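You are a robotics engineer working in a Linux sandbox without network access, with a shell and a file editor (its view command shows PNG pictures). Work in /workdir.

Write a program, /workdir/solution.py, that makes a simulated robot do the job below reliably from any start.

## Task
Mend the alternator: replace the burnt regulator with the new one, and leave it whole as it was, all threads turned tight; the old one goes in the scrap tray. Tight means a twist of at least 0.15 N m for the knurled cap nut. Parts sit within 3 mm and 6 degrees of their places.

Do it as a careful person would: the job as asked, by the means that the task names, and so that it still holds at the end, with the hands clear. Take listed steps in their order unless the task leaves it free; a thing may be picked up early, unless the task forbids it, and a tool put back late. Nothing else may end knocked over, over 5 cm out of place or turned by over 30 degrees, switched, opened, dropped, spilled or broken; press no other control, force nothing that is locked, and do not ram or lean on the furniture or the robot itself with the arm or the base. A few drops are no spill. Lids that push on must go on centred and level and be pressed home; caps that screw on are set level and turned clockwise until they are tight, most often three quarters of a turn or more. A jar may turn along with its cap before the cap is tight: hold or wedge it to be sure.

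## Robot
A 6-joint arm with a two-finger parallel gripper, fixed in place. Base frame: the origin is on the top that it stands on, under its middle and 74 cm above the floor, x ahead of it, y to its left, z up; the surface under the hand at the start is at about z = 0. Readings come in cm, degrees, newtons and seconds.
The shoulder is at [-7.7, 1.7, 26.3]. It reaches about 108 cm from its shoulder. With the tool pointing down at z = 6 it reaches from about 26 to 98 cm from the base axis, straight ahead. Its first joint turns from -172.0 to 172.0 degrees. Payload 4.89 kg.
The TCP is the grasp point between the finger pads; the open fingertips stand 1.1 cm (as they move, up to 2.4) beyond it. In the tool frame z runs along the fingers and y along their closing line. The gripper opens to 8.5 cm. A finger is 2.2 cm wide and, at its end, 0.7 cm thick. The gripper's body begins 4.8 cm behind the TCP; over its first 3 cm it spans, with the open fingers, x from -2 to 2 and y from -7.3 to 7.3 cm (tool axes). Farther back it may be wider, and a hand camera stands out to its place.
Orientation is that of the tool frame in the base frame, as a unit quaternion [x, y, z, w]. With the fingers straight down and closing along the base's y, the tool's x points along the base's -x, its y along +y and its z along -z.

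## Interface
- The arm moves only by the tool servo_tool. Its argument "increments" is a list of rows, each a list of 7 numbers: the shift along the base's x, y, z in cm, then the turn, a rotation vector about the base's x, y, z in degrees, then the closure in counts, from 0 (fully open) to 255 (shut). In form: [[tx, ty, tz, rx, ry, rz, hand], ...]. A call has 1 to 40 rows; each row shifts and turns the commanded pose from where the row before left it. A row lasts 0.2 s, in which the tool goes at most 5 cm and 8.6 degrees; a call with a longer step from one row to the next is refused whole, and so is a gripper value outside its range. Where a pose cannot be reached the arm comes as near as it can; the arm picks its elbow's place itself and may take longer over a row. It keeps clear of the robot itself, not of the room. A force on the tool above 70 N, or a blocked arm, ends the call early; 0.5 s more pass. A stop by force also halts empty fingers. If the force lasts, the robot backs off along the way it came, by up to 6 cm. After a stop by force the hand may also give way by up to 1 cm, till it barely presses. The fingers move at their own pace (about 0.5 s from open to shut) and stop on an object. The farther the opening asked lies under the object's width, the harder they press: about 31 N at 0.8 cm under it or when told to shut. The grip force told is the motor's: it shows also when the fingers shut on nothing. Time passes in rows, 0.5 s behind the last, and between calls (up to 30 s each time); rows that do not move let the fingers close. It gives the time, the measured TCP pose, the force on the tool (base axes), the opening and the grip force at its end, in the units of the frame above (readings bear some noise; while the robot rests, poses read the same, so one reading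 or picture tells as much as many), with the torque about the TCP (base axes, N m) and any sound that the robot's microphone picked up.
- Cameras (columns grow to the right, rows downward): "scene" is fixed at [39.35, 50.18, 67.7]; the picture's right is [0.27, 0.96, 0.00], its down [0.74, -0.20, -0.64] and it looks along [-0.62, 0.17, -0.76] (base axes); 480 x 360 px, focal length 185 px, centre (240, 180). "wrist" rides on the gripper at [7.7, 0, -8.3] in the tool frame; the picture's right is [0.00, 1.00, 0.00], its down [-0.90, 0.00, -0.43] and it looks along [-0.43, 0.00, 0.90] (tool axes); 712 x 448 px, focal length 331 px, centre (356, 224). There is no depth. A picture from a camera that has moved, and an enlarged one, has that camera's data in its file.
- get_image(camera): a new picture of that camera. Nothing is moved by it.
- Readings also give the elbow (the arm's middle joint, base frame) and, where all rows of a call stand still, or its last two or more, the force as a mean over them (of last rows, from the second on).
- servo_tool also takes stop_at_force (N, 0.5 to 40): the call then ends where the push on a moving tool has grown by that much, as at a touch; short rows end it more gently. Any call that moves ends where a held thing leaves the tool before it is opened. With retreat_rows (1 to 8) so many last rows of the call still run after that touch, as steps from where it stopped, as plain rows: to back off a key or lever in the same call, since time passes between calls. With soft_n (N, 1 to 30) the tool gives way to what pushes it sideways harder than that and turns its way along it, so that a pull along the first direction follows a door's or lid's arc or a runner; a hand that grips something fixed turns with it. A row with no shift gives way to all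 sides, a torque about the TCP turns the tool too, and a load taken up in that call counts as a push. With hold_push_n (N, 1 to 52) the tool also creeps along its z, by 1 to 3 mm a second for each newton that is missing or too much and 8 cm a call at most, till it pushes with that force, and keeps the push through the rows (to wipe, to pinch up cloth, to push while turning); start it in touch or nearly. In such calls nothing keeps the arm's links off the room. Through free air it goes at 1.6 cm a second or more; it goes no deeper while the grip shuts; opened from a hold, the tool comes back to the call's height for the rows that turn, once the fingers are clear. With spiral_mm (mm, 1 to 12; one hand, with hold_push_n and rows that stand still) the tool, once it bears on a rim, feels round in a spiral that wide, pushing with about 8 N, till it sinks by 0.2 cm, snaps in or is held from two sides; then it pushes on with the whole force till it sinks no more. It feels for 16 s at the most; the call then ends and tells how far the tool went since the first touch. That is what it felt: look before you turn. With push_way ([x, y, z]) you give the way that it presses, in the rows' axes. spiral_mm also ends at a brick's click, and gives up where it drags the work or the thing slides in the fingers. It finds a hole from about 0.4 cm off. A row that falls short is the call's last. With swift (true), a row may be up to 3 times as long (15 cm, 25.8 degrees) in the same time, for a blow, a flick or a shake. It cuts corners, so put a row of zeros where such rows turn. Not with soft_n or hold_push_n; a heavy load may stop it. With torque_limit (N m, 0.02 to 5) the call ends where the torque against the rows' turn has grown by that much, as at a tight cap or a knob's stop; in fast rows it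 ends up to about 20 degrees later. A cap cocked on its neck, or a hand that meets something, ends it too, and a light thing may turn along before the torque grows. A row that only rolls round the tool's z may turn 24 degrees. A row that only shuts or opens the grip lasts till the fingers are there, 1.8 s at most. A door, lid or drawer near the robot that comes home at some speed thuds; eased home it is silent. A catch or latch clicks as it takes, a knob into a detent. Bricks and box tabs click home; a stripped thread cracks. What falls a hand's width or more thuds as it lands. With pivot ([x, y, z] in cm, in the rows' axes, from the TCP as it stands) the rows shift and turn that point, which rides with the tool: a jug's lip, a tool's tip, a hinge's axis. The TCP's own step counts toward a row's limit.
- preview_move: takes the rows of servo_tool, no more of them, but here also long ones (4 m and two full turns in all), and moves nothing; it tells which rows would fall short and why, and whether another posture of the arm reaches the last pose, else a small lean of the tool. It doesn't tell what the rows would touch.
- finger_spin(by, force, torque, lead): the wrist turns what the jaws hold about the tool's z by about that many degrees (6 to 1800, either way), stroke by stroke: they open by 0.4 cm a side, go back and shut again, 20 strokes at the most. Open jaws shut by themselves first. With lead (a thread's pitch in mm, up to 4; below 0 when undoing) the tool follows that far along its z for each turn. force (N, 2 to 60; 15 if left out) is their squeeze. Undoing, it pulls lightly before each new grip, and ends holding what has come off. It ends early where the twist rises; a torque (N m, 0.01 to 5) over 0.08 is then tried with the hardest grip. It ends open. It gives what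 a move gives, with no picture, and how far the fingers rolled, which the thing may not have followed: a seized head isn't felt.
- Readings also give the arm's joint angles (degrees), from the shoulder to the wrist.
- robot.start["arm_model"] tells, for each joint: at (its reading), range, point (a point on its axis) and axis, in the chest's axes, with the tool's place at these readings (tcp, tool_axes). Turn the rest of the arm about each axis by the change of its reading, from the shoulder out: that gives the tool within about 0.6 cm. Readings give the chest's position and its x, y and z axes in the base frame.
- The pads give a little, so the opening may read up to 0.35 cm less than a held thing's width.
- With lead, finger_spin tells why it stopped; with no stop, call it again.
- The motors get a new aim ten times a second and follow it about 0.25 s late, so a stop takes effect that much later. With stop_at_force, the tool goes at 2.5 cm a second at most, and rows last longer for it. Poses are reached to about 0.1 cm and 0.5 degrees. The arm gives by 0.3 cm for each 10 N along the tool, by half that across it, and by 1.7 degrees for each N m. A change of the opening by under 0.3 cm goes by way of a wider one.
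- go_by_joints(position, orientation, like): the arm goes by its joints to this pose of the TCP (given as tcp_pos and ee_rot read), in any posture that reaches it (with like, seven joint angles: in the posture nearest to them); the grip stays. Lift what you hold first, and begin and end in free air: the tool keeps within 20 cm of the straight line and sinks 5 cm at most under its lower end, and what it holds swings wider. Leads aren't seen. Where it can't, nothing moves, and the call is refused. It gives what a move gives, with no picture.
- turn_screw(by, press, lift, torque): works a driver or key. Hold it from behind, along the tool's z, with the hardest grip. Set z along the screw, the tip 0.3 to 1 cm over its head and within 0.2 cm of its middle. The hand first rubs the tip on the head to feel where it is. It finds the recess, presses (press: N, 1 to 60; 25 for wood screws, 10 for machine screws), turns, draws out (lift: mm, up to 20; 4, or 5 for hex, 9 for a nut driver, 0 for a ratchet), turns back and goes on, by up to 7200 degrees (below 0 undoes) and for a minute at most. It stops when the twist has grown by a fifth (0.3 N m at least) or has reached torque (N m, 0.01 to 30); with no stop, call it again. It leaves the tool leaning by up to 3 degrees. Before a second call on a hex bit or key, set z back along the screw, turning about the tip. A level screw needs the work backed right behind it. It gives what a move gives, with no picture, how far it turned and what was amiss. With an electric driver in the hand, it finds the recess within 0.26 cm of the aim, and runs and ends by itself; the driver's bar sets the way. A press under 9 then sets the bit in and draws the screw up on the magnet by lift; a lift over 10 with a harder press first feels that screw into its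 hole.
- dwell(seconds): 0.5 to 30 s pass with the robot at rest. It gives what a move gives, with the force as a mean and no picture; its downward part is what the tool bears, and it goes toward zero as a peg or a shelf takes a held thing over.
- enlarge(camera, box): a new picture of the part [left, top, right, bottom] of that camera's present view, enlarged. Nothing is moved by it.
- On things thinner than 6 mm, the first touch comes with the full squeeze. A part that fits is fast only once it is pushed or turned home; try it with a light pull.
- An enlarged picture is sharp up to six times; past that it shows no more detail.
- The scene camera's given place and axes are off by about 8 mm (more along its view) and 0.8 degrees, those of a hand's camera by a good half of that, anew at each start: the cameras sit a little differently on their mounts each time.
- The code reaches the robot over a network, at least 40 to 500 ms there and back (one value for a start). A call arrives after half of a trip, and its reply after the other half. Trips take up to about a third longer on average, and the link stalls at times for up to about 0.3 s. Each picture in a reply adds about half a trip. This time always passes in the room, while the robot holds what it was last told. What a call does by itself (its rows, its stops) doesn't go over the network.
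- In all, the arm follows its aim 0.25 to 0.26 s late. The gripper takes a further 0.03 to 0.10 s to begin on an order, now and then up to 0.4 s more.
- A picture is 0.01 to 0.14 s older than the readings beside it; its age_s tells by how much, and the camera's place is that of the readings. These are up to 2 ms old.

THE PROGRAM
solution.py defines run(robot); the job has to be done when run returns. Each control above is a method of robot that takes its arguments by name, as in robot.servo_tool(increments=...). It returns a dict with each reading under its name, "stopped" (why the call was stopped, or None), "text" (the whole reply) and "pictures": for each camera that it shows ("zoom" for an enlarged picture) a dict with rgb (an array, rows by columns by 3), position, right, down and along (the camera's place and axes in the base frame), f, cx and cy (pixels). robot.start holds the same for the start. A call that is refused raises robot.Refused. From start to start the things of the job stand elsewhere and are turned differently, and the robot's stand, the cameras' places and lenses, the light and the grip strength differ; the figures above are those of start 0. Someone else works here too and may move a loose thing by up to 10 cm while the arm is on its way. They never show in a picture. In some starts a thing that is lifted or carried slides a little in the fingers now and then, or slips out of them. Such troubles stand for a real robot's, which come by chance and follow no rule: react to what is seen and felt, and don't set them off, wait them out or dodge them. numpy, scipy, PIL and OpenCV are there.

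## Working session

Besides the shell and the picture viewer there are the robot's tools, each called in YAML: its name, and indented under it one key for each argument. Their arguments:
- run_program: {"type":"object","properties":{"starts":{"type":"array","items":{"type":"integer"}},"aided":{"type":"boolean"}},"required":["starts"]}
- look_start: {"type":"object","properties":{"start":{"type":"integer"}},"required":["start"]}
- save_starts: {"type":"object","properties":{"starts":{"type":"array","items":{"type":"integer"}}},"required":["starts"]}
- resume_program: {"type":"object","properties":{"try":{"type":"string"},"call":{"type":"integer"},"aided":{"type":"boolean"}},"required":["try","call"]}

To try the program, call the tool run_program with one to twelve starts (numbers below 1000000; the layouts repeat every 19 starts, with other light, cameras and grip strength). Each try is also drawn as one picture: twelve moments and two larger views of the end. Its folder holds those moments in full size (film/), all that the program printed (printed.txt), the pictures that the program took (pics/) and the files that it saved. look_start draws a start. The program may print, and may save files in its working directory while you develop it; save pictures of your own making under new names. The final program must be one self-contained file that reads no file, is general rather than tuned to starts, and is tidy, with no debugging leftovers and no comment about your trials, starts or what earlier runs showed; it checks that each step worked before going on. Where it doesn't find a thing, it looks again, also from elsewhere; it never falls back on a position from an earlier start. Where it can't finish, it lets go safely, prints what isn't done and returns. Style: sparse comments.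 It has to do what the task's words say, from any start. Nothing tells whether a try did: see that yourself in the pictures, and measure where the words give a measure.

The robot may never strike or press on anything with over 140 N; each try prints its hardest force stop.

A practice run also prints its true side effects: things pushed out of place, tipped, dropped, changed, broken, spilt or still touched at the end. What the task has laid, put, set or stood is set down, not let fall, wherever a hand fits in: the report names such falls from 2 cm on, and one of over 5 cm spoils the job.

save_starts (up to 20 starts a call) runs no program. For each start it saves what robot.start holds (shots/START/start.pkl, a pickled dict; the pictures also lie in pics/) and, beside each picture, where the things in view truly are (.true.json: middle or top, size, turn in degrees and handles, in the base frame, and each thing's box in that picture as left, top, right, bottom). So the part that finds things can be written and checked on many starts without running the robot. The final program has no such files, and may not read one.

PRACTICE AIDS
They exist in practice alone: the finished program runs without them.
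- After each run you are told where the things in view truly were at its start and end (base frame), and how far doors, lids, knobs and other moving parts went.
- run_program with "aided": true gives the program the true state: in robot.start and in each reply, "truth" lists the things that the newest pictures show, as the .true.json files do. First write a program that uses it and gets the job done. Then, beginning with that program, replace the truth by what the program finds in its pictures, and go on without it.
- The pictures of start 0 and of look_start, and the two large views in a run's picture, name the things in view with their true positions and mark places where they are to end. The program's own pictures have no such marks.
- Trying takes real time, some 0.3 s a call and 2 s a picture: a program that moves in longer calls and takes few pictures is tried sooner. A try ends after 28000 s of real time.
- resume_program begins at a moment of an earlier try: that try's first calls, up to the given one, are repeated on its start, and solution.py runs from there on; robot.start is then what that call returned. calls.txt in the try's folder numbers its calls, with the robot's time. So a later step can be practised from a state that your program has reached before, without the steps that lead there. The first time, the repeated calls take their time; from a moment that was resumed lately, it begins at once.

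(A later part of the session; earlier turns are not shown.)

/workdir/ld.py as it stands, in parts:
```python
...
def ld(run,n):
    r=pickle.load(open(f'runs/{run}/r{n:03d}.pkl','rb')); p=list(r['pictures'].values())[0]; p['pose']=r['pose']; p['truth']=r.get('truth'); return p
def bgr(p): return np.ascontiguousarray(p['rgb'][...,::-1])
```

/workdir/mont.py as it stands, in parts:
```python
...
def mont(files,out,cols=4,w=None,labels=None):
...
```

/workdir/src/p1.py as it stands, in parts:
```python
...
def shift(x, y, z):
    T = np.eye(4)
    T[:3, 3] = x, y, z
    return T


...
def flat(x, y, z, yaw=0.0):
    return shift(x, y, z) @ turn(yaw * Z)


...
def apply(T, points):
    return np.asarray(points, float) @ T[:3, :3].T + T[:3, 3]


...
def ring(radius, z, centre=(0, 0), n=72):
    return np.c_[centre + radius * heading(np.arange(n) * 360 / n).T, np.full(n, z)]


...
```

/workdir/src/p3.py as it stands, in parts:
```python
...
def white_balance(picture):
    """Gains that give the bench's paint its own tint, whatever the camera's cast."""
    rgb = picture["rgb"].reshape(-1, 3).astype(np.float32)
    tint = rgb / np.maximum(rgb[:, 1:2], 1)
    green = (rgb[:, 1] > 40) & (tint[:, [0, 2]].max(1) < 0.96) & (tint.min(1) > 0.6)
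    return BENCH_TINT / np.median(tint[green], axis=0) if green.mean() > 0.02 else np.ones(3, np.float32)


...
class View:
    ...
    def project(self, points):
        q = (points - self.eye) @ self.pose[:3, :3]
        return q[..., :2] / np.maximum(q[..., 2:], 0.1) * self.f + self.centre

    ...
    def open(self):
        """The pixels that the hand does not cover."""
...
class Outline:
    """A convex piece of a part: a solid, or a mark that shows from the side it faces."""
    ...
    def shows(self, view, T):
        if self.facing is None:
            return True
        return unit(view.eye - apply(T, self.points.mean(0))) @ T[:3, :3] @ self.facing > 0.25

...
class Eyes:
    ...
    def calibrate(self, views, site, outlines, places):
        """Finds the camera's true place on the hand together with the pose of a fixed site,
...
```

```bash
cd /workdir && cat src/p3.py && cat ld.py mont.py lib0.py && ls runs src
```

```text
# ---------------------------------------------------------------- pictures

BENCH_TINT = np.array([0.82, 1.0, 0.81], np.float32)
COMPASS = heading(np.arange(32) * 360 / 32)


def camera_pose(picture):
    T = shift(*picture["position"])
    T[:3, :3] = Rotation.from_matrix(np.c_[picture["right"], picture["down"], picture["along"]]).as_matrix()
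    return T


def white_balance(picture):
    """Gains that give the bench's paint its own tint, whatever the camera's cast."""
    rgb = picture["rgb"].reshape(-1, 3).astype(np.float32)
    tint = rgb / np.maximum(rgb[:, 1:2], 1)
    green = (rgb[:, 1] > 40) & (tint[:, [0, 2]].max(1) < 0.96) & (tint.min(1) > 0.6)
    return BENCH_TINT / np.median(tint[green], axis=0) if green.mean() > 0.02 else np.ones(3, np.float32)


def fill(image, pixels, value=1):
    hull = cv2.convexHull(np.round(np.clip(pixels, -1e4, 1e4) * 16).astype(np.int32))
    cv2.fillConvexPoly(image, hull, value, shift=4)


class View:
    def __init__(self, picture, pose, gains, tool=None, opening=None):
        self.pose, self.tool, self.opening = pose, tool, opening
        self.f = picture["f"]
        self.centre = np.array([picture["cx"], picture["cy"]]) - 0.5
        rgb = cv2.GaussianBlur(picture["rgb"].astype(np.float32), (0, 0), 0.7) * gains
        self.r, self.g, self.b = cv2.split(rgb)
        self.size = np.array(self.r.shape[::-1])
        self.masks = {}

    @property
    def eye(self):
        return self.pose[:3, 3]

    def project(self, points):
        q = (points - self.eye) @ self.pose[:3, :3]
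        return q[..., :2] / np.maximum(q[..., 2:], 0.1) * self.f + self.centre

    def scale(self, point):
        """Pixels to a cm at this point."""
        return self.f / max((point - self.eye) @ self.pose[:3, 2], 1)

    def ray(self, pixel):
        return unit(self.pose[:3, :3] @ np.r_[(pixel - self.centre) / self.f, 1])

    def at_height(self, pixel, z):
        ray = self.ray(pixel)
        return self.eye + ray * (z - self.eye[2]) / min(ray[2], -1e-3)

    def sample(self, image, pixels):
        at = [pixels[..., 1], pixels[..., 0]]
        return ndimage.map_coordinates(np.asarray(image, np.float32), at, order=1)

    def share(self, image, points):
        """The mean of an image over those of the points that are in sight."""
        pixels = self.project(points)
        return self.sample(image * self.open, pixels).sum() / max(self.sample(self.open, pixels).sum(), 1)

    def in_sight(self, points):
        return self.sample(self.open, self.project(points)).mean()

    @cached_property
    def open(self):
        """The pixels that the hand does not cover."""
        hand = np.zeros(self.r.shape, np.uint8)
        if self.tool is not None:
            for box in hand_boxes(self.opening):
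                fill(hand, self.project(apply(self.tool, box)))
            hand = cv2.dilate(hand, np.ones((3, 3), np.uint8), iterations=round(self.f / 110))
        return hand == 0

    def level(self, name):
        """An image that is higher inside a thing of this colour than around it."""
        r, g, b = self.r, self.g, self.b
        return {"red": lambda: r - np.maximum(g, b), "blue": lambda: b - (r + g) / 2, "brown": lambda: 2 * (r - g),
                "white": lambda: r, "dark": lambda: -(r + g + b) / 3, "grey": lambda: 2 * (r - g)}[name]()

    def mask(self, name):
        if name not in self.masks:
            r, g, b = self.r, self.g, self.b
            rules = {
                "red": lambda: (r > 1.45 * np.maximum(g, b)) & (r - g > 22) & (abs(g - b) < 0.3 * (r - g)),
                "blue": lambda: (b > 1.4 * r) & (b > 1.15 * g) & (b - r > 15),
                "brown": lambda: (r > 1.17 * g) & (r < 1.9 * g) & (r - g > 5) & (g > b - 2) & (g - b < r - g),
                "yellow": lambda: (r > 1.1 * g) & (g > 1.5 * b) & (r < 1.7 * g) & (r > 40),
                "bench": lambda: (r < 0.94 * g) & (b < 0.93 * g) & (r > 0.68 * g) & (b > 0.66 * g) & (g > 28),
                "grey": lambda: (r > 0.93 * g) & (r < 1.25 * g + 3) & (b > 0.72 * g - 3) & (b < 1.3 * g + 3)}
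            self.masks[name] = rules[name]() & self.open
        return self.masks[name]

    def blobs(self, colour, bridge=1):
        """The outlines of the patches of this colour, each with its middle and area."""
        mask = cv2.morphologyEx(self.mask(colour).astype(np.uint8), cv2.MORPH_OPEN, np.ones((2, 2), np.uint8), anchor=(0, 0))
        mask &= self.mask(colour)
        labels, _ = ndimage.label(cv2.dilate(mask, np.ones((3, 3), np.uint8), iterations=bridge))
        found = []
        for n, box in enumerate(ndimage.find_objects(labels), 1):
            rows, columns = np.nonzero((labels[box] == n) & self.mask(colour)[box])
            if len(rows) >= 10:
                hull = cv2.convexHull(np.c_[columns + box[1].start, rows + box[0].start].astype(np.float32))
                m = cv2.moments(hull)
                if m["m00"] > 0:
                    area = m["m00"] + cv2.arcLength(hull, True) / 2
                    found.append((hull[:, 0], np.array([m["m10"], m["m01"]]) / m["m00"], area))
        return found

    def true_area(self, area, point):
        """The cross-section of a thing at this point that covers so many pixels."""
        return area / self.scale(point) ** 2 * (unit(point - self.eye) @ self.pose[:3, 2])


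class Outline:
    """A convex piece of a part: a solid, or a mark that shows from the side it faces."""

    def __init__(self, points, colour, facing=None, weight=1.0):
        self.points, self.colour, self.facing, self.weight = points, colour, facing, weight

    def shows(self, view, T):
        if self.facing is None:
            return True
        return unit(view.eye - apply(T, self.points.mean(0))) @ T[:3, :3] @ self.facing > 0.25

    def rim(self, view, T):
        """Points spread round the outline as this view has it, and their outward normals in the picture."""
        pixels = view.project(apply(T, self.points))
        order = cv2.convexHull(pixels.astype(np.float32), returnPoints=False)[:, 0]
        order = np.r_[order, order[0]]
        sides = np.diff(pixels[order], axis=0)
        marks = np.r_[0, np.cumsum(norm(sides, axis=1))]
        count = int(np.clip(marks[-1] / 3, 16, 200))
        at = (np.arange(count) + 0.5) / count * marks[-1]
        points = np.stack([np.interp(at, marks, self.points[order, k]) for k in range(3)], 1)
        along = unit(sides[np.searchsorted(marks, at) - 1])
        return points, along[:, ::-1] * [1, -1]


def match_edges(view, outlines, T, reach):
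    """Seeks each outline's edge within reach. Gives model points, normals, edge pixels and weights."""
    span = max(reach * view.scale(T[:3, 3]), 2.5)
    offsets = np.arange(-np.ceil(span) - 1, np.ceil(span) + 1.1, 0.5)
    solids = {o: cv2.convexHull(view.project(apply(T, o.points)).astype(np.float32))
              for o in outlines if o.facing is None}
    matches = []
    for outline in outlines:
        if not outline.weight or not outline.shows(view, T):
            continue
        points, normals = outline.rim(view, T)
        pixels = view.project(apply(T, points))
        keep = view.sample(view.open, pixels) > 0.99
        for other, hull in solids.items():
            if outline in solids and other is not outline:
                keep &= [cv2.pointPolygonTest(hull, p, True) < -1 for p in pixels.tolist()]
        points, normals, pixels = points[keep], normals[keep], pixels[keep]
        lines = pixels[:, None] + offsets[:, None] * normals[:, None]
        profile, clear = view.sample(view.level(outline.colour), lines), view.sample(view.open, lines) > 0.99
        fall = (profile[:, :-2] - profile[:, 2:]) * (clear[:, :-2] & clear[:, 2:])
        best = 1 + np.argmax((fall * np.exp(-0.5 * (offsets[1:-1] / span) ** 2))[:, 1:-1], axis=1)
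        before, peak, after = (fall[np.arange(len(best)), best + k] for k in (-1, 0, 1))
        fine = np.clip(0.25 * (after - before) / np.maximum(2 * peak - before - after, 1e-3), -0.5, 0.5)
        edges = pixels + (offsets[best + 1] + fine)[:, None] * normals
        matches.append((points, normals, edges, outline.weight * np.clip(peak / 3 - 0.4, 0, 1)))
    return [np.concatenate(column) for column in zip(*matches)]


def edge_misses(view, T, match):
    """How far the edges lie from the model, in units of what is normal for a good fit."""
    points, normals, edges, _ = match
    return ((view.project(apply(T, points)) - edges) * normals).sum(1) / (0.3 + 0.02 * view.scale(T[:3, 3]))


def softened(misses):
    return np.sign(misses) * np.sqrt(np.log1p(misses ** 2))


def fit_edges(views, outlines, T, slack, pivot=None, reach=0.5):
    """Refines a pose. slack tells how far it may be off, along and about the pivot's axes.
    Gives the pose and the share of the outline that was found where it belongs."""
    pivot = shift(*T[:3, 3]) if pivot is None else pivot
    rest = inv(pivot) @ T

    def posed(x):
        return pivot @ nudge(x * slack) @ rest

    def cost(x):
        return np.concatenate([x * 2] + [softened(edge_misses(v, posed(x), m) / blur) * m[3] * np.sqrt(blur)
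                                         for v, m in zip(views, matches)])

    x = np.zeros(6)
    for span in np.geomspace(reach, 0.08, 4):
        blur = max(1, span / 0.1)
        matches = [match_edges(v, outlines, posed(x), span) for v in views]
        x = least_squares(cost, x, max_nfev=15).x
    good = np.concatenate([(abs(edge_misses(v, posed(x), m)) < 2.2) & (m[3] > 0.2) for v, m in zip(views, matches)])
    return posed(x), good.sum() / max(len(good), 25)


def overlap(view, shape, T):
    """How well the pixels of a part's colour agree with the part at this pose, from 0 to 1."""
    drawn = np.zeros(view.r.shape, np.uint8)
    showing = [o for o in shape.outlines if o.shows(view, T)]
    brush_side = (view.eye - apply(T, shape.middle + 0.8 * Y)) @ T[:3, 1] > 0
    solids = [o for o in showing if o.facing is None]
    for o in (solids if brush_side else solids[::-1]) + [o for o in showing if o not in solids]:
        fill(drawn, view.project(apply(T, o.points)), int(o.colour == shape.colour))
    near = np.zeros_like(drawn)
    fill(near, view.project(apply(T, shape.middle + 1.5 * (shape.hull - shape.middle))))
    seen, drawn = view.mask(shape.colour) & (near > 0), view.open & (drawn > 0)
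    return (seen & drawn).sum() / max((seen | drawn).sum(), 1)


class Eyes:
    def __init__(self, robot, arm):
        self.robot, self.arm = robot, arm
        first = robot.start["pictures"]
        self.mount = inv(arm.pose) @ camera_pose(first["wrist"])
        self.gains = {name: white_balance(first[name]) for name in ("scene", "wrist")}
        self.plain = {name: View(first[name], camera_pose(first[name]), self.gains[name]) for name in self.gains}

    def picture(self, camera, pose, points):
        """A picture, enlarged about these points if there are any."""
        if points is not None:
            plain = self.plain[camera]
            plain.pose = pose
            pixels = plain.project(points)
            half = np.clip((np.ptp(pixels, axis=0) / plain.size).max(), 0.25, 1) * plain.size / 2
            middle = np.clip((pixels.min(0) + pixels.max(0)) / 2, half, plain.size - half)
            if half[0] < 0.45 * plain.size[0]:
                box = np.round(np.r_[middle - half, middle + half]).astype(int).tolist()
                return self.robot.enlarge(camera=camera, box=box)["pictures"]["zoom"]
        return self.robot.get_image(camera=camera)["pictures"][camera]

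    def scene(self, points=None):
        pose = self.plain["scene"].pose
        return View(self.picture("scene", pose, points), pose, self.gains["scene"])

    def look(self, points=None, balance=False):
        tool = self.arm.pose
        picture = self.picture("wrist", tool @ self.mount, points)
        if balance:
            self.gains["wrist"] = white_balance(picture)
        return View(picture, tool @ self.mount, self.gains["wrist"], tool, self.arm.opening)

    def aim_at(self, point, yaw, height):
        """A pose of the tool, pointing down, that has this point in clear view."""
        T = pointing_down(0, 0, height, yaw)
        camera = T @ self.mount
        sight = camera[:3, :3] @ [0, -0.15, 1]
        spot = camera[:3, 3] + sight * (point[2] - camera[2, 3]) / sight[2]
        return shift(*(point - spot)[:2], 0) @ T

    def calibrate(self, views, site, outlines, places):
        """Finds the camera's true place on the hand together with the pose of a fixed site,
        from views of things that stand at known places of that site."""
        mount = self.mount

        def posed(x):
            self.mount = mount @ nudge(x[:6])
            for view in views:
                view.pose = view.tool @ self.mount
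            return site @ flat(x[6], x[7], 0, x[8])

        def rough(x):
            T = posed(x)
            return np.concatenate([x[:6] * 2] + [view.project(apply(T @ place, middle)) - pixel
                                                 for view, place, pixel in sightings])

        def fine(x):
            T = posed(x)
            return np.concatenate([x[:6] * 4] + [softened(edge_misses(view, T @ place, m) / 2) * m[3]
                                                 for (view, place, _), m in zip(sightings, matches)])

        points = outlines[0].points
        middle = (points.min(0) + points.max(0)) / 2
        sightings = []
        for view, place in product(views, places):
            point = apply(site @ place, middle)
            if view.in_sight(apply(site @ place, points * [1.6, 1.6, 1])) > 0.97:
                sightings += [(view, place, pixel) for _, pixel, area in view.blobs(outlines[0].colour)
                              if norm(view.at_height(pixel, point[2]) - point) < 3.5 and 2.8 < view.true_area(area, point) < 7.5]
        if len(sightings) < 7:
            raise Trouble("the cap nuts were not seen from enough sides")
        x = least_squares(rough, np.zeros(9), loss="soft_l1", f_scale=2).x
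        for reach in (0.4, 0.2):
            T = posed(x)
            matches = [match_edges(view, outlines, T @ place, reach) for view, place, _ in sightings]
            x = least_squares(fine, x, max_nfev=20).x
        T = posed(x)
        misses = np.concatenate([edge_misses(view, T @ place, m) for (view, place, _), m in zip(sightings, matches)])
        if np.median(abs(misses)) > 1.5:
            self.mount = mount
            raise Trouble("the views of the cap nuts do not agree")
        return T

import pickle,numpy as np,cv2
np.set_printoptions(suppress=True,precision=3,linewidth=170)
def ld(run,n):
    r=pickle.load(open(f'runs/{run}/r{n:03d}.pkl','rb')); p=list(r['pictures'].values())[0]; p['pose']=r['pose']; p['truth']=r.get('truth'); return p
def bgr(p): return np.ascontiguousarray(p['rgb'][...,::-1])
import sys,cv2,numpy as np
def mont(files,out,cols=4,w=None,labels=None):
    ims=[cv2.imread(f) if isinstance(f,str) else f for f in files]
    if w: ims=[cv2.resize(i,(w,int(i.shape[0]*w/i.shape[1])),interpolation=cv2.INTER_AREA if w<i.shape[1] else cv2.INTER_CUBIC) for i in ims]
    H=max(i.shape[0] for i in ims);W=max(i.shape[1] for i in ims)
    rows=(len(ims)+cols-1)//cols
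    M=np.zeros((rows*H,cols*W,3),np.uint8)
    for k,i in enumerate(ims):
        i=i.copy()
        l=labels[k] if labels else (files[k][-32:] if isinstance(files[k],str) else str(k))
        cv2.putText(i,str(l),(3,12),0,0.4,(0,255,255),1)
        M[k//cols*H:k//cols*H+i.shape[0],k%cols*W:k%cols*W+i.shape[1]]=i
    cv2.imwrite(out,M)
if __name__=='__main__':
    mont(sys.argv[4:],sys.argv[1],int(sys.argv[2]),int(sys.argv[3]) or None)
import numpy as np, cv2, pickle
np.set_printoptions(suppress=True)
from scipy.spatial.transform import Rotation as Rot
def tool_R(yaw,pitch=0):
    return (Rot.from_euler('z',yaw,degrees=True)*Rot.from_quat([0,1,0,0])*Rot.from_euler('y',pitch,degrees=True))
def cnt(w): return float(np.clip(255*(1-w/8.5),0,255))
class A:
    def __init__(s,robot,g=0):
        s.rb=robot; s.r=robot.start; s.g=g; s.n=0; s.sync()
    def sync(s):
        s.p=np.array(s.r['tcp_pos']); s.R=Rot.from_quat(s.r['ee_rot']); s.k=1
    def log(s,tag):
        r=s.r
        known=('time','tcp_pos','ee_rot','wrist_force','ft_torque','gripper_width','grip_force','joint angles','elbow','chest','joints allow')
        extra=[l.replace("the commanded pose now lies on the row's line, as far along as the tool got",'').replace('the force on the tool changed by as much as was asked','FORCE') for l in r['text'].split('\n') if not l.startswith(known)]
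        e=(Rot.from_quat(r['ee_rot'])*Rot.from_quat([0,1,0,0]).inv()).as_euler('zyx',degrees=True)
        if tag or extra: print(tag,r['time'],r['tcp_pos'],np.round(e,1),'F',r['wrist_force'],'Tz',r['ft_torque'][2],'w',r['gripper_width'],r['grip_force'],'q7',r['joint angles'][6],extra)
    def rows(s,rows,tag='',**k):
        s.r=s.rb.servo_tool(increments=[[float(x) for x in r] for r in rows],**k); s.log(tag)
    def go(s,p,R=None,tag='',v=4,hold=0,wv=8,**k):
        p=np.array(p,float); R=R or s.R
        d=p-s.p; w=(R*s.R.inv()).as_rotvec(degrees=True)
        n=int(max(np.linalg.norm(d)/v,np.linalg.norm(w)/wv))+1
        s.rows([[*(d/n),*(w/n),s.g]]*n+[[0]*6+[s.g]]*hold,tag,**k)
        s.p=p; s.R=R
        if s.r['stopped'] and 'measured one' in s.r['stopped']: s.sync()
        elif s.r['stopped'] or k.get('hold_push_n'): s.p[2]=s.r['tcp_pos'][2]
        elif not k:
            s.k+=1; a=max(1/s.k,0.2)
            s.p=s.p+a*(s.r['tcp_pos']-s.p); s.R=Rot.from_rotvec(a*(Rot.from_quat(s.r['ee_rot'])*s.R.inv()).as_rotvec())*s.R
    def by(s,d,**k): s.go(s.p+d,**k)
    def grip(s,w,tag=''):
        s.g=cnt(w); s.r=s.rb.servo_tool(increments=[[0]*6+[s.g]])
        if w<1: s.log('grip')
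    def spin(s,**k):
        s.r=s.rb.finger_spin(**k); s.log('spin %s'%k); s.sync()
    def pic(s,box=None,cam='wrist',names=()):
        r=s.rb.enlarge(camera=cam,box=box) if box else s.rb.get_image(camera=cam)
        r['pose']={k:s.r[k] for k in ('tcp_pos','ee_rot','gripper_width','joint angles')}
        s.n+=1
        pickle.dump(r,open('r%03d.pkl'%s.n,'wb'))
        for t in r.get('truth',[]):
            if any(n in t['name'] for n in names): print('   TRUTH',t['name'],t.get('centre'),t['yaw'],t.get('tilt'))
        return r
runs:
002_start3
003_start3
004_start3
005_start3
006_start3
007_start3
008_start3
009_start3
010_start0
010_start12
010_start18
010_start4
010_start5
010_start6
011_start3

src:
p1.py
p2.py
p3.py
```

```bash
cd /workdir && cat cal_test2.py && ls start0/pics shots/0 shots/0/* && cat shots/0/pics/*scene*.true.json | head -150; python3 -c "
from ld import *
p=ld('010_start0',1)
for t in p['truth']: print(t)
"
```

```text
from ld import *
from scipy.spatial.transform import Rotation as Rot
from scipy.optimize import least_squares
from scipy import ndimage as ndi
TH=np.arange(48)*2*np.pi/48; DIRS=np.c_[np.cos(TH),np.sin(TH)]
def proj(cam,P):
    pos,R,f,c=cam; q=(P-pos)@R; return q[:,:2]/q[:,2:]*f+c
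def ring(r,z,n=72):
    t=np.arange(n)*2*np.pi/n; return np.c_[r*np.cos(t),r*np.sin(t),np.full(n,z)]
def cam_rep(p): return (np.array(p['position']),np.array([p['right'],p['down'],p['along']]).T,p['f'],np.array([p['cx'],p['cy']]))
MR=Rot.from_euler('zyx',[90,-25.48,0],degrees=True).as_matrix(); MP=np.array([7.7,0,-8.31])
def cam_tcp(p):
    R=Rot.from_quat(p['pose']['ee_rot']).as_matrix()
    return (p['pose']['tcp_pos']+R@MP,R@MR,p['f'],np.array([p['cx'],p['cy']]))
def outline(p,uv):
    im=p['rgb'].astype(np.float32); red=im[...,0]-np.maximum(im[...,1],im[...,2])
    m=(red>0.33*im[...,0])&(red>20)
    lab,n=ndi.label(m); best=None
    for i in range(1,n+1):
        yy,xx=np.nonzero(lab==i)
        if len(xx)<150: continue
        d=np.hypot(xx.mean()-uv[0],yy.mean()-uv[1])
        if d<45*p['f']/331 and (best is None or d<best[0]): best=(d,i,xx,yy)
    if best is None: return None
    _,i,xx,yy=best
    if xx.min()<3 or yy.min()<3 or xx.max()>708 or yy.max()>444: return None
    c=np.array([xx.mean(),yy.mean()]); T=np.arange(180)*2*np.pi/180; D=np.c_[np.cos(T),np.sin(T)]
    rr=np.arange(0,np.hypot(xx-c[0],yy-c[1]).max()+6,0.25)
    X=(c[0]+D[:,:1]*rr).astype(np.float32);Y=(c[1]+D[:,1:]*rr).astype(np.float32)
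    M=cv2.remap((lab==i).astype(np.float32),X,Y,cv2.INTER_LINEAR); Rd=cv2.remap(red,X,Y,cv2.INTER_LINEAR)
    out=[]
    for k in range(180):
        e=np.nonzero(M[k]>0.5)[0].max(); a=max(e-12,0);b=min(e+12,len(rr)-1)
        g=np.maximum(-np.diff(Rd[k,a:b+1]),0)**2; out.append(c+0.5+D[k]*((rr[a:b]+.125)@g/g.sum()))
    return np.array(out)
data={}
for s in (0,4,5,6,12,18):
    obs=[]
    t=[t for t in ld(f'010_start{s}',1)['truth'] if 'cover' in t['name']][0]; c=np.array(t['centre'][:2]); y=np.radians(t['yaw'])
    for n in (1,3,4,5,6,7,8,9,10):
        p=ld(f'010_start{s}',n)
        for sg in (-1,1):
            P=np.array([[*(c+sg*4.2*np.array([np.cos(y),np.sin(y)])),14.9]])
            uv=proj(cam_rep(p),P)[0]
            if n!=7 and uv[1]>265 and abs(uv[0]-356)>85: continue
            o=outline(p,uv)
            if o is not None: obs.append((p,sg,(o@DIRS.T).max(0),n))
    data[s]=(c,y,obs)

for s in (18,5,0):
  c,y,obs=data[s]; S={}
  for name,cf in (('tcp',cam_tcp),('rep',cam_rep)):
    def res(x):
        out=[]
        M=np.r_[ring(1.09,14.1),ring(1.09,15.57),ring(0.95,15.7)]
        for p,sg,h,n in obs:
            pos,R,f,cc=cf(p); cam=(pos+R@x[:3],R@Rot.from_rotvec(x[3:6],degrees=True).as_matrix(),f,cc)
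            P=M+[x[6]+sg*4.2*np.cos(x[8]),x[7]+sg*4.2*np.sin(x[8]),0]
            out.append(((proj(cam,P)@DIRS.T).max(0)-h)*331.4/f)
        return np.concatenate(out)
    r=least_squares(res,[0,0,0,0,0,0,*c,y],loss='cauchy',f_scale=0.5)
    e=r.fun.reshape(-1,48); S[name]=(e@DIRS/24,e.std(1))
  for k,(p,sg,h,n) in enumerate(obs):
    a=cam_rep(p); Rt=a[1]@MR.T; t=a[0]-Rt@MP
    print(s,n,sg,'dp',t-p['pose']['tcp_pos'],'dR',(Rot.from_matrix(Rt)*Rot.from_quat(p['pose']['ee_rot']).inv()).as_rotvec(degrees=True).round(2),'tcp',S['tcp'][0][k].round(2),'rep',S['rep'][0][k].round(2),S['rep'][1][k].round(2))
shots/0/start.pkl

shots/0:
pics
start.pkl

shots/0/pics:
000_scene.json
000_scene.png
000_scene.true.json
000_wrist.json
000_wrist.png
000_wrist.true.json

start0/pics:
000_scene.json
000_scene.png
000_wrist.json
000_wrist.png
{"time_s": 0.0, "things": [{"name": "regulator", "centre": [32.4, 59.9, 1.1], "size": [4.4, 2.4, 2.2], "yaw": 71.0, "tilt": 0, "foot_top_z": [0.0, 2.2], "box": [258, 291, 273, 304]}, {"name": "alternator cover", "centre": [21.5, 52.0, 13.7], "size": [11.0, 11.0, 5.3], "yaw": 90.0, "tilt": 0, "foot_top_z": [11.0, 16.3], "box": [211, 238, 250, 281]}, {"name": "knurled cap nut", "centre": [21.5, 47.8, 14.9], "size": [2.2, 2.2, 1.6], "yaw": 90.0, "tilt": 0, "foot_top_z": [14.1, 15.7], "box": [211, 255, 220, 265]}, {"name": "knurled cap nut", "centre": [21.5, 56.2, 14.9], "size": [2.2, 2.2, 1.6], "yaw": 90.0, "tilt": 0, "foot_top_z": [14.1, 15.7], "box": [241, 247, 249, 256]}, {"name": "alt scrap", "top": [23.9, 83.6, 0.4], "size": [11.4, 9.4], "yaw": 69.0}]}{'name': 'regulator', 'centre': [32.4, 59.9, 1.1], 'size': [4.4, 2.4, 2.2], 'yaw': 71.0, 'tilt': 0, 'foot_top_z': [0.0, 2.2]}
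{'name': 'alternator cover', 'centre': [21.5, 52.0, 13.7], 'size': [11.0, 11.0, 5.3], 'yaw': 90.0, 'tilt': 0, 'foot_top_z': [11.0, 16.3]}
{'name': 'knurled cap nut', 'centre': [21.5, 47.8, 14.9], 'size': [2.2, 2.2, 1.6], 'yaw': 90.0, 'tilt': 0, 'foot_top_z': [14.1, 15.7]}
{'name': 'knurled cap nut', 'centre': [21.5, 56.2, 14.9], 'size': [2.2, 2.2, 1.6], 'yaw': 90.0, 'tilt': 0, 'foot_top_z': [14.1, 15.7]}
{'name': 'alt scrap', 'top': [23.9, 83.6, 0.4], 'size': [11.4, 9.4], 'yaw': 69.0}
{'name': 'scrap tray', 'centre': [23.9, 83.6, 1.4], 'size': [12.0, 10.0, 2.8], 'yaw': 69.0, 'tilt': 0, 'foot_top_z': [0.0, 2.8]}
```

```bash
cd /workdir && python3 -c "
from ld import *
from mont import mont
mont([bgr(ld('010_start0',n)) for n in range(1,16)],'tmp/m.png',4,480)
"
```

```text
(no output)
```

View /workdir/tmp/m.png

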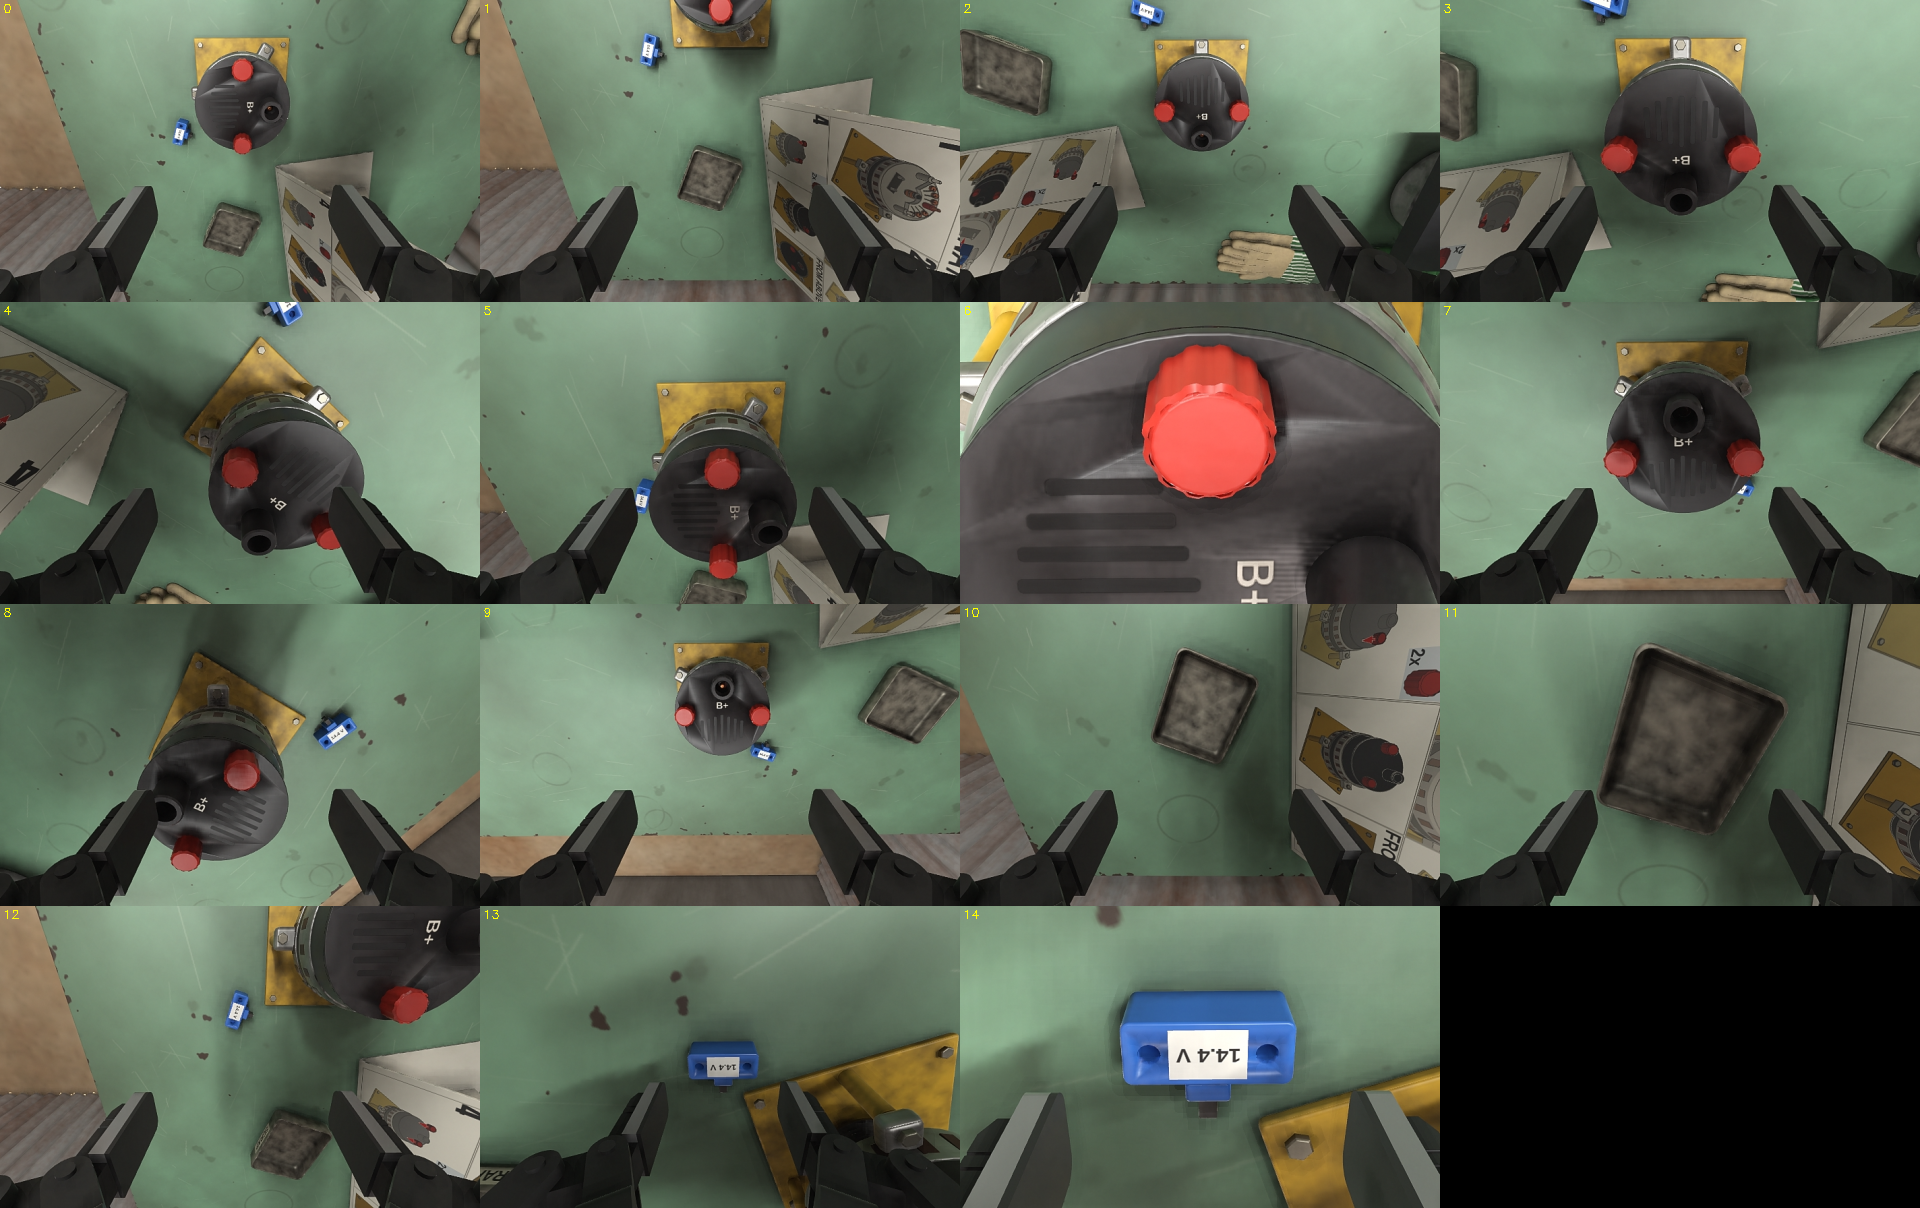

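```bash
cd /workdir && ls runs/005_start3 runs/007_start3 runs/009_start3 runs/011_start3 runs/008_start3| tr '\n' ' '; python3 -c "
from ld import *
from mont import mont
import glob
L=[('005_start3',n) for n in (1,2,3,4,5,7,8,10)]+[('007_start3',n) for n in (1,2,3,4,5,10,11)]+[('009_start3',n) for n in (1,2,3,4,5)]
mont([bgr(ld(*l)) for l in L],'tmp/m.png',4,480,[str(l) for l in L])
"; ls tmp
```

```text
runs/005_start3: calls.txt film film.png pics printed.txt r001.pkl r002.pkl r003.pkl r004.pkl r005.pkl r006.pkl r007.pkl r008.pkl r009.pkl r010.pkl r011.pkl solution.py  runs/007_start3: calls.txt film film.png pics printed.txt r001.pkl r002.pkl r003.pkl r004.pkl r005.pkl r006.pkl r007.pkl r008.pkl r009.pkl r010.pkl r011.pkl r012.pkl r013.pkl r014.pkl r015.pkl r016.pkl r017.pkl r018.pkl r019.pkl solution.py  runs/008_start3: calls.txt film film.png pics printed.txt r001.pkl r002.pkl r003.pkl r004.pkl r005.pkl r006.pkl r007.pkl r008.pkl r009.pkl r010.pkl r011.pkl r012.pkl r013.pkl r014.pkl r015.pkl r016.pkl r017.pkl solution.py  runs/009_start3: calls.txt film film.png pics printed.txt r001.pkl r002.pkl r003.pkl r004.pkl r005.pkl r006.pkl r007.pkl r008.pkl r009.pkl r010.pkl r011.pkl r012.pkl r013.pkl r014.pkl r015.pkl r016.pkl r017.pkl r018.pkl r019.pkl solution.py  runs/011_start3: calls.txt film film.png pics printed.txt solution.py a.png
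b.png
m.png
sc.png
wr.png
```

View /workdir/tmp/m.png

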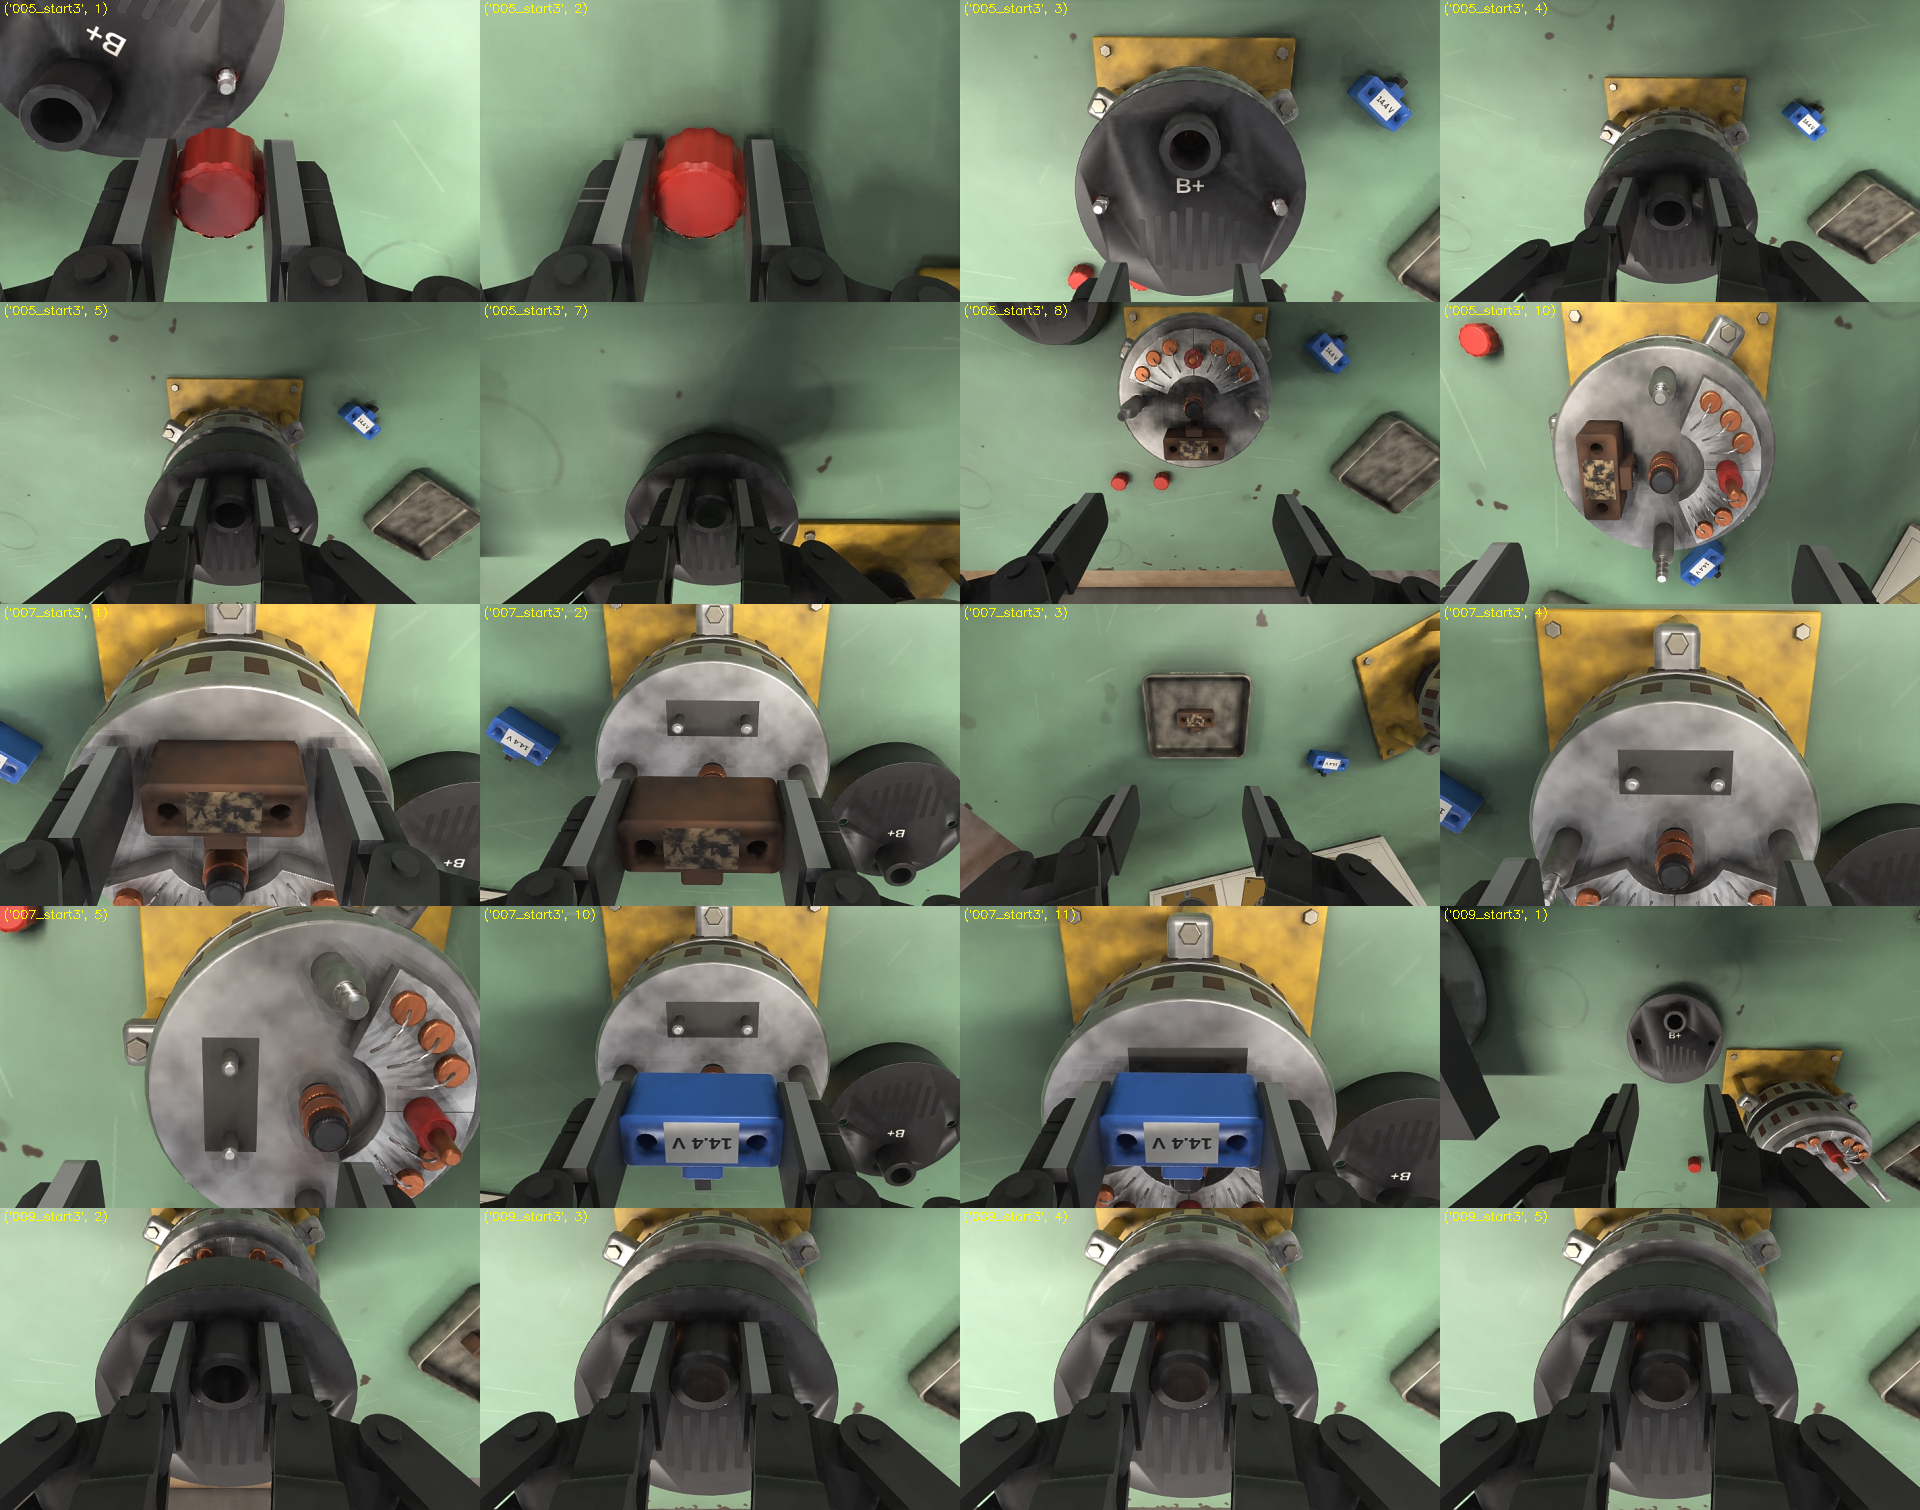

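```bash
cd /workdir && cat > dev.py <<'EOF'
import glob,pickle,types,time
from ld import *
from mont import mont
for _f in sorted(glob.glob('/workdir/src/p?.py')): exec(compile(open(_f).read(),_f,'exec'))
def tool_of(p):
    T=shift(*p['pose']['tcp_pos']); T[:3,:3]=Rotation.from_quat(p['pose']['ee_rot']).as_matrix(); return T
def eyes_of(s):
    rb=types.SimpleNamespace(start=pickle.load(open(f'shots/{s}/start.pkl','rb')))
    return Eyes(rb,Arm(rb))
def view_of(e,p):
    T=tool_of(p); v=View(p,T@e.mount,e.gains['wrist'],T,p['pose']['gripper_width']); v.p=p; return v
NUTO=[Outline(np.r_[ring(1.06,0),ring(1.06,1.47),ring(0.95,1.6)],'red')]
def truth(p,name):
    return [t for t in p['truth'] if t['name']==name]
def calibrated(s):
    e=eyes_of(s); P=[ld(f'010_start{s}',n) for n in range(1,16)]
    e.gains['wrist']=white_balance(P[0])
    t=truth(P[0],'alternator cover')[0]
    V=[view_of(e,p) for p in P]
    site=e.calibrate(V[:10],flat(*t['centre'][:2],0,t['yaw']),NUTO,[shift(u,0,14.1) for u in (-4.2,4.2)])
    return e,site,[view_of(e,p) for p in P]
def img(v): return np.clip(np.dstack([v.b,v.g,v.r]),0,255).astype(np.uint8)
def rect(v,T,half,res,gain=1):
    a=np.arange(-half,half+1e-6,res); xx,yy=np.meshgrid(a,-a)
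    px=v.project(apply(T,np.dstack([xx,yy,0*xx]))).astype(np.float32)
    o=np.clip(cv2.remap(img(v),px[...,0],px[...,1],cv2.INTER_CUBIC)*float(gain),0,255).astype(np.uint8)
    return o
def grid(o,half,res,step=0.5):
    for a in np.arange(-int(half/step),int(half/step)+1)*step:
        for b in np.arange(-int(half/step),int(half/step)+1)*step:
            cv2.circle(o,(int(round((a+half)/res)),int(round((b+half)/res))),2 if a%1==0 and b%1==0 else 1,(0,255,255) if a or b else (0,0,255),-1)
    return o
def draw(v,outlines,T,im=None,col=(0,255,255),k=1):
    im=cv2.resize(img(v),None,fx=k,fy=k,interpolation=cv2.INTER_CUBIC) if im is None else im
    for o in outlines:
        if o.shows(v,T):
            h=cv2.convexHull(np.round(((v.project(apply(T,o.points))+.5)*k-.5)*16).astype(np.int32)); cv2.polylines(im,[h],True,col,1,cv2.LINE_AA,4)
    return im
def crop(v,im,pts,k=1,m=25,size=400):
    px=(v.project(pts)+.5)*k; c=(px.min(0)+px.max(0))/2; h=np.ptp(px,axis=0).max()/2+m
    s=size/2/h
    return cv2.warpAffine(im,np.array([[s,0,size/2-s*c[0]],[0,s,size/2-s*c[1]]]),(size,size),flags=cv2.INTER_LINEAR)
EOF
cat > t1.py <<'EOF'
from dev import *
ims=[]
for s in (0,5):
    e,site,V=calibrated(s)
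    ims.append(grid(rect(V[7],site@shift(0,0,14.1),6,0.02,2),6,0.02))
    ims.append(grid(rect(V[7],site@shift(0,3.4,16.3),1.5,0.005,3),1.5,0.005,0.2))
    ims.append(grid(rect(V[3],site@shift(0,3.4,16.3),1.5,0.005,3),1.5,0.005,0.2))
mont(ims,'tmp/m.png',3)
EOF
python3 t1.py
```

```text
(no output)
```

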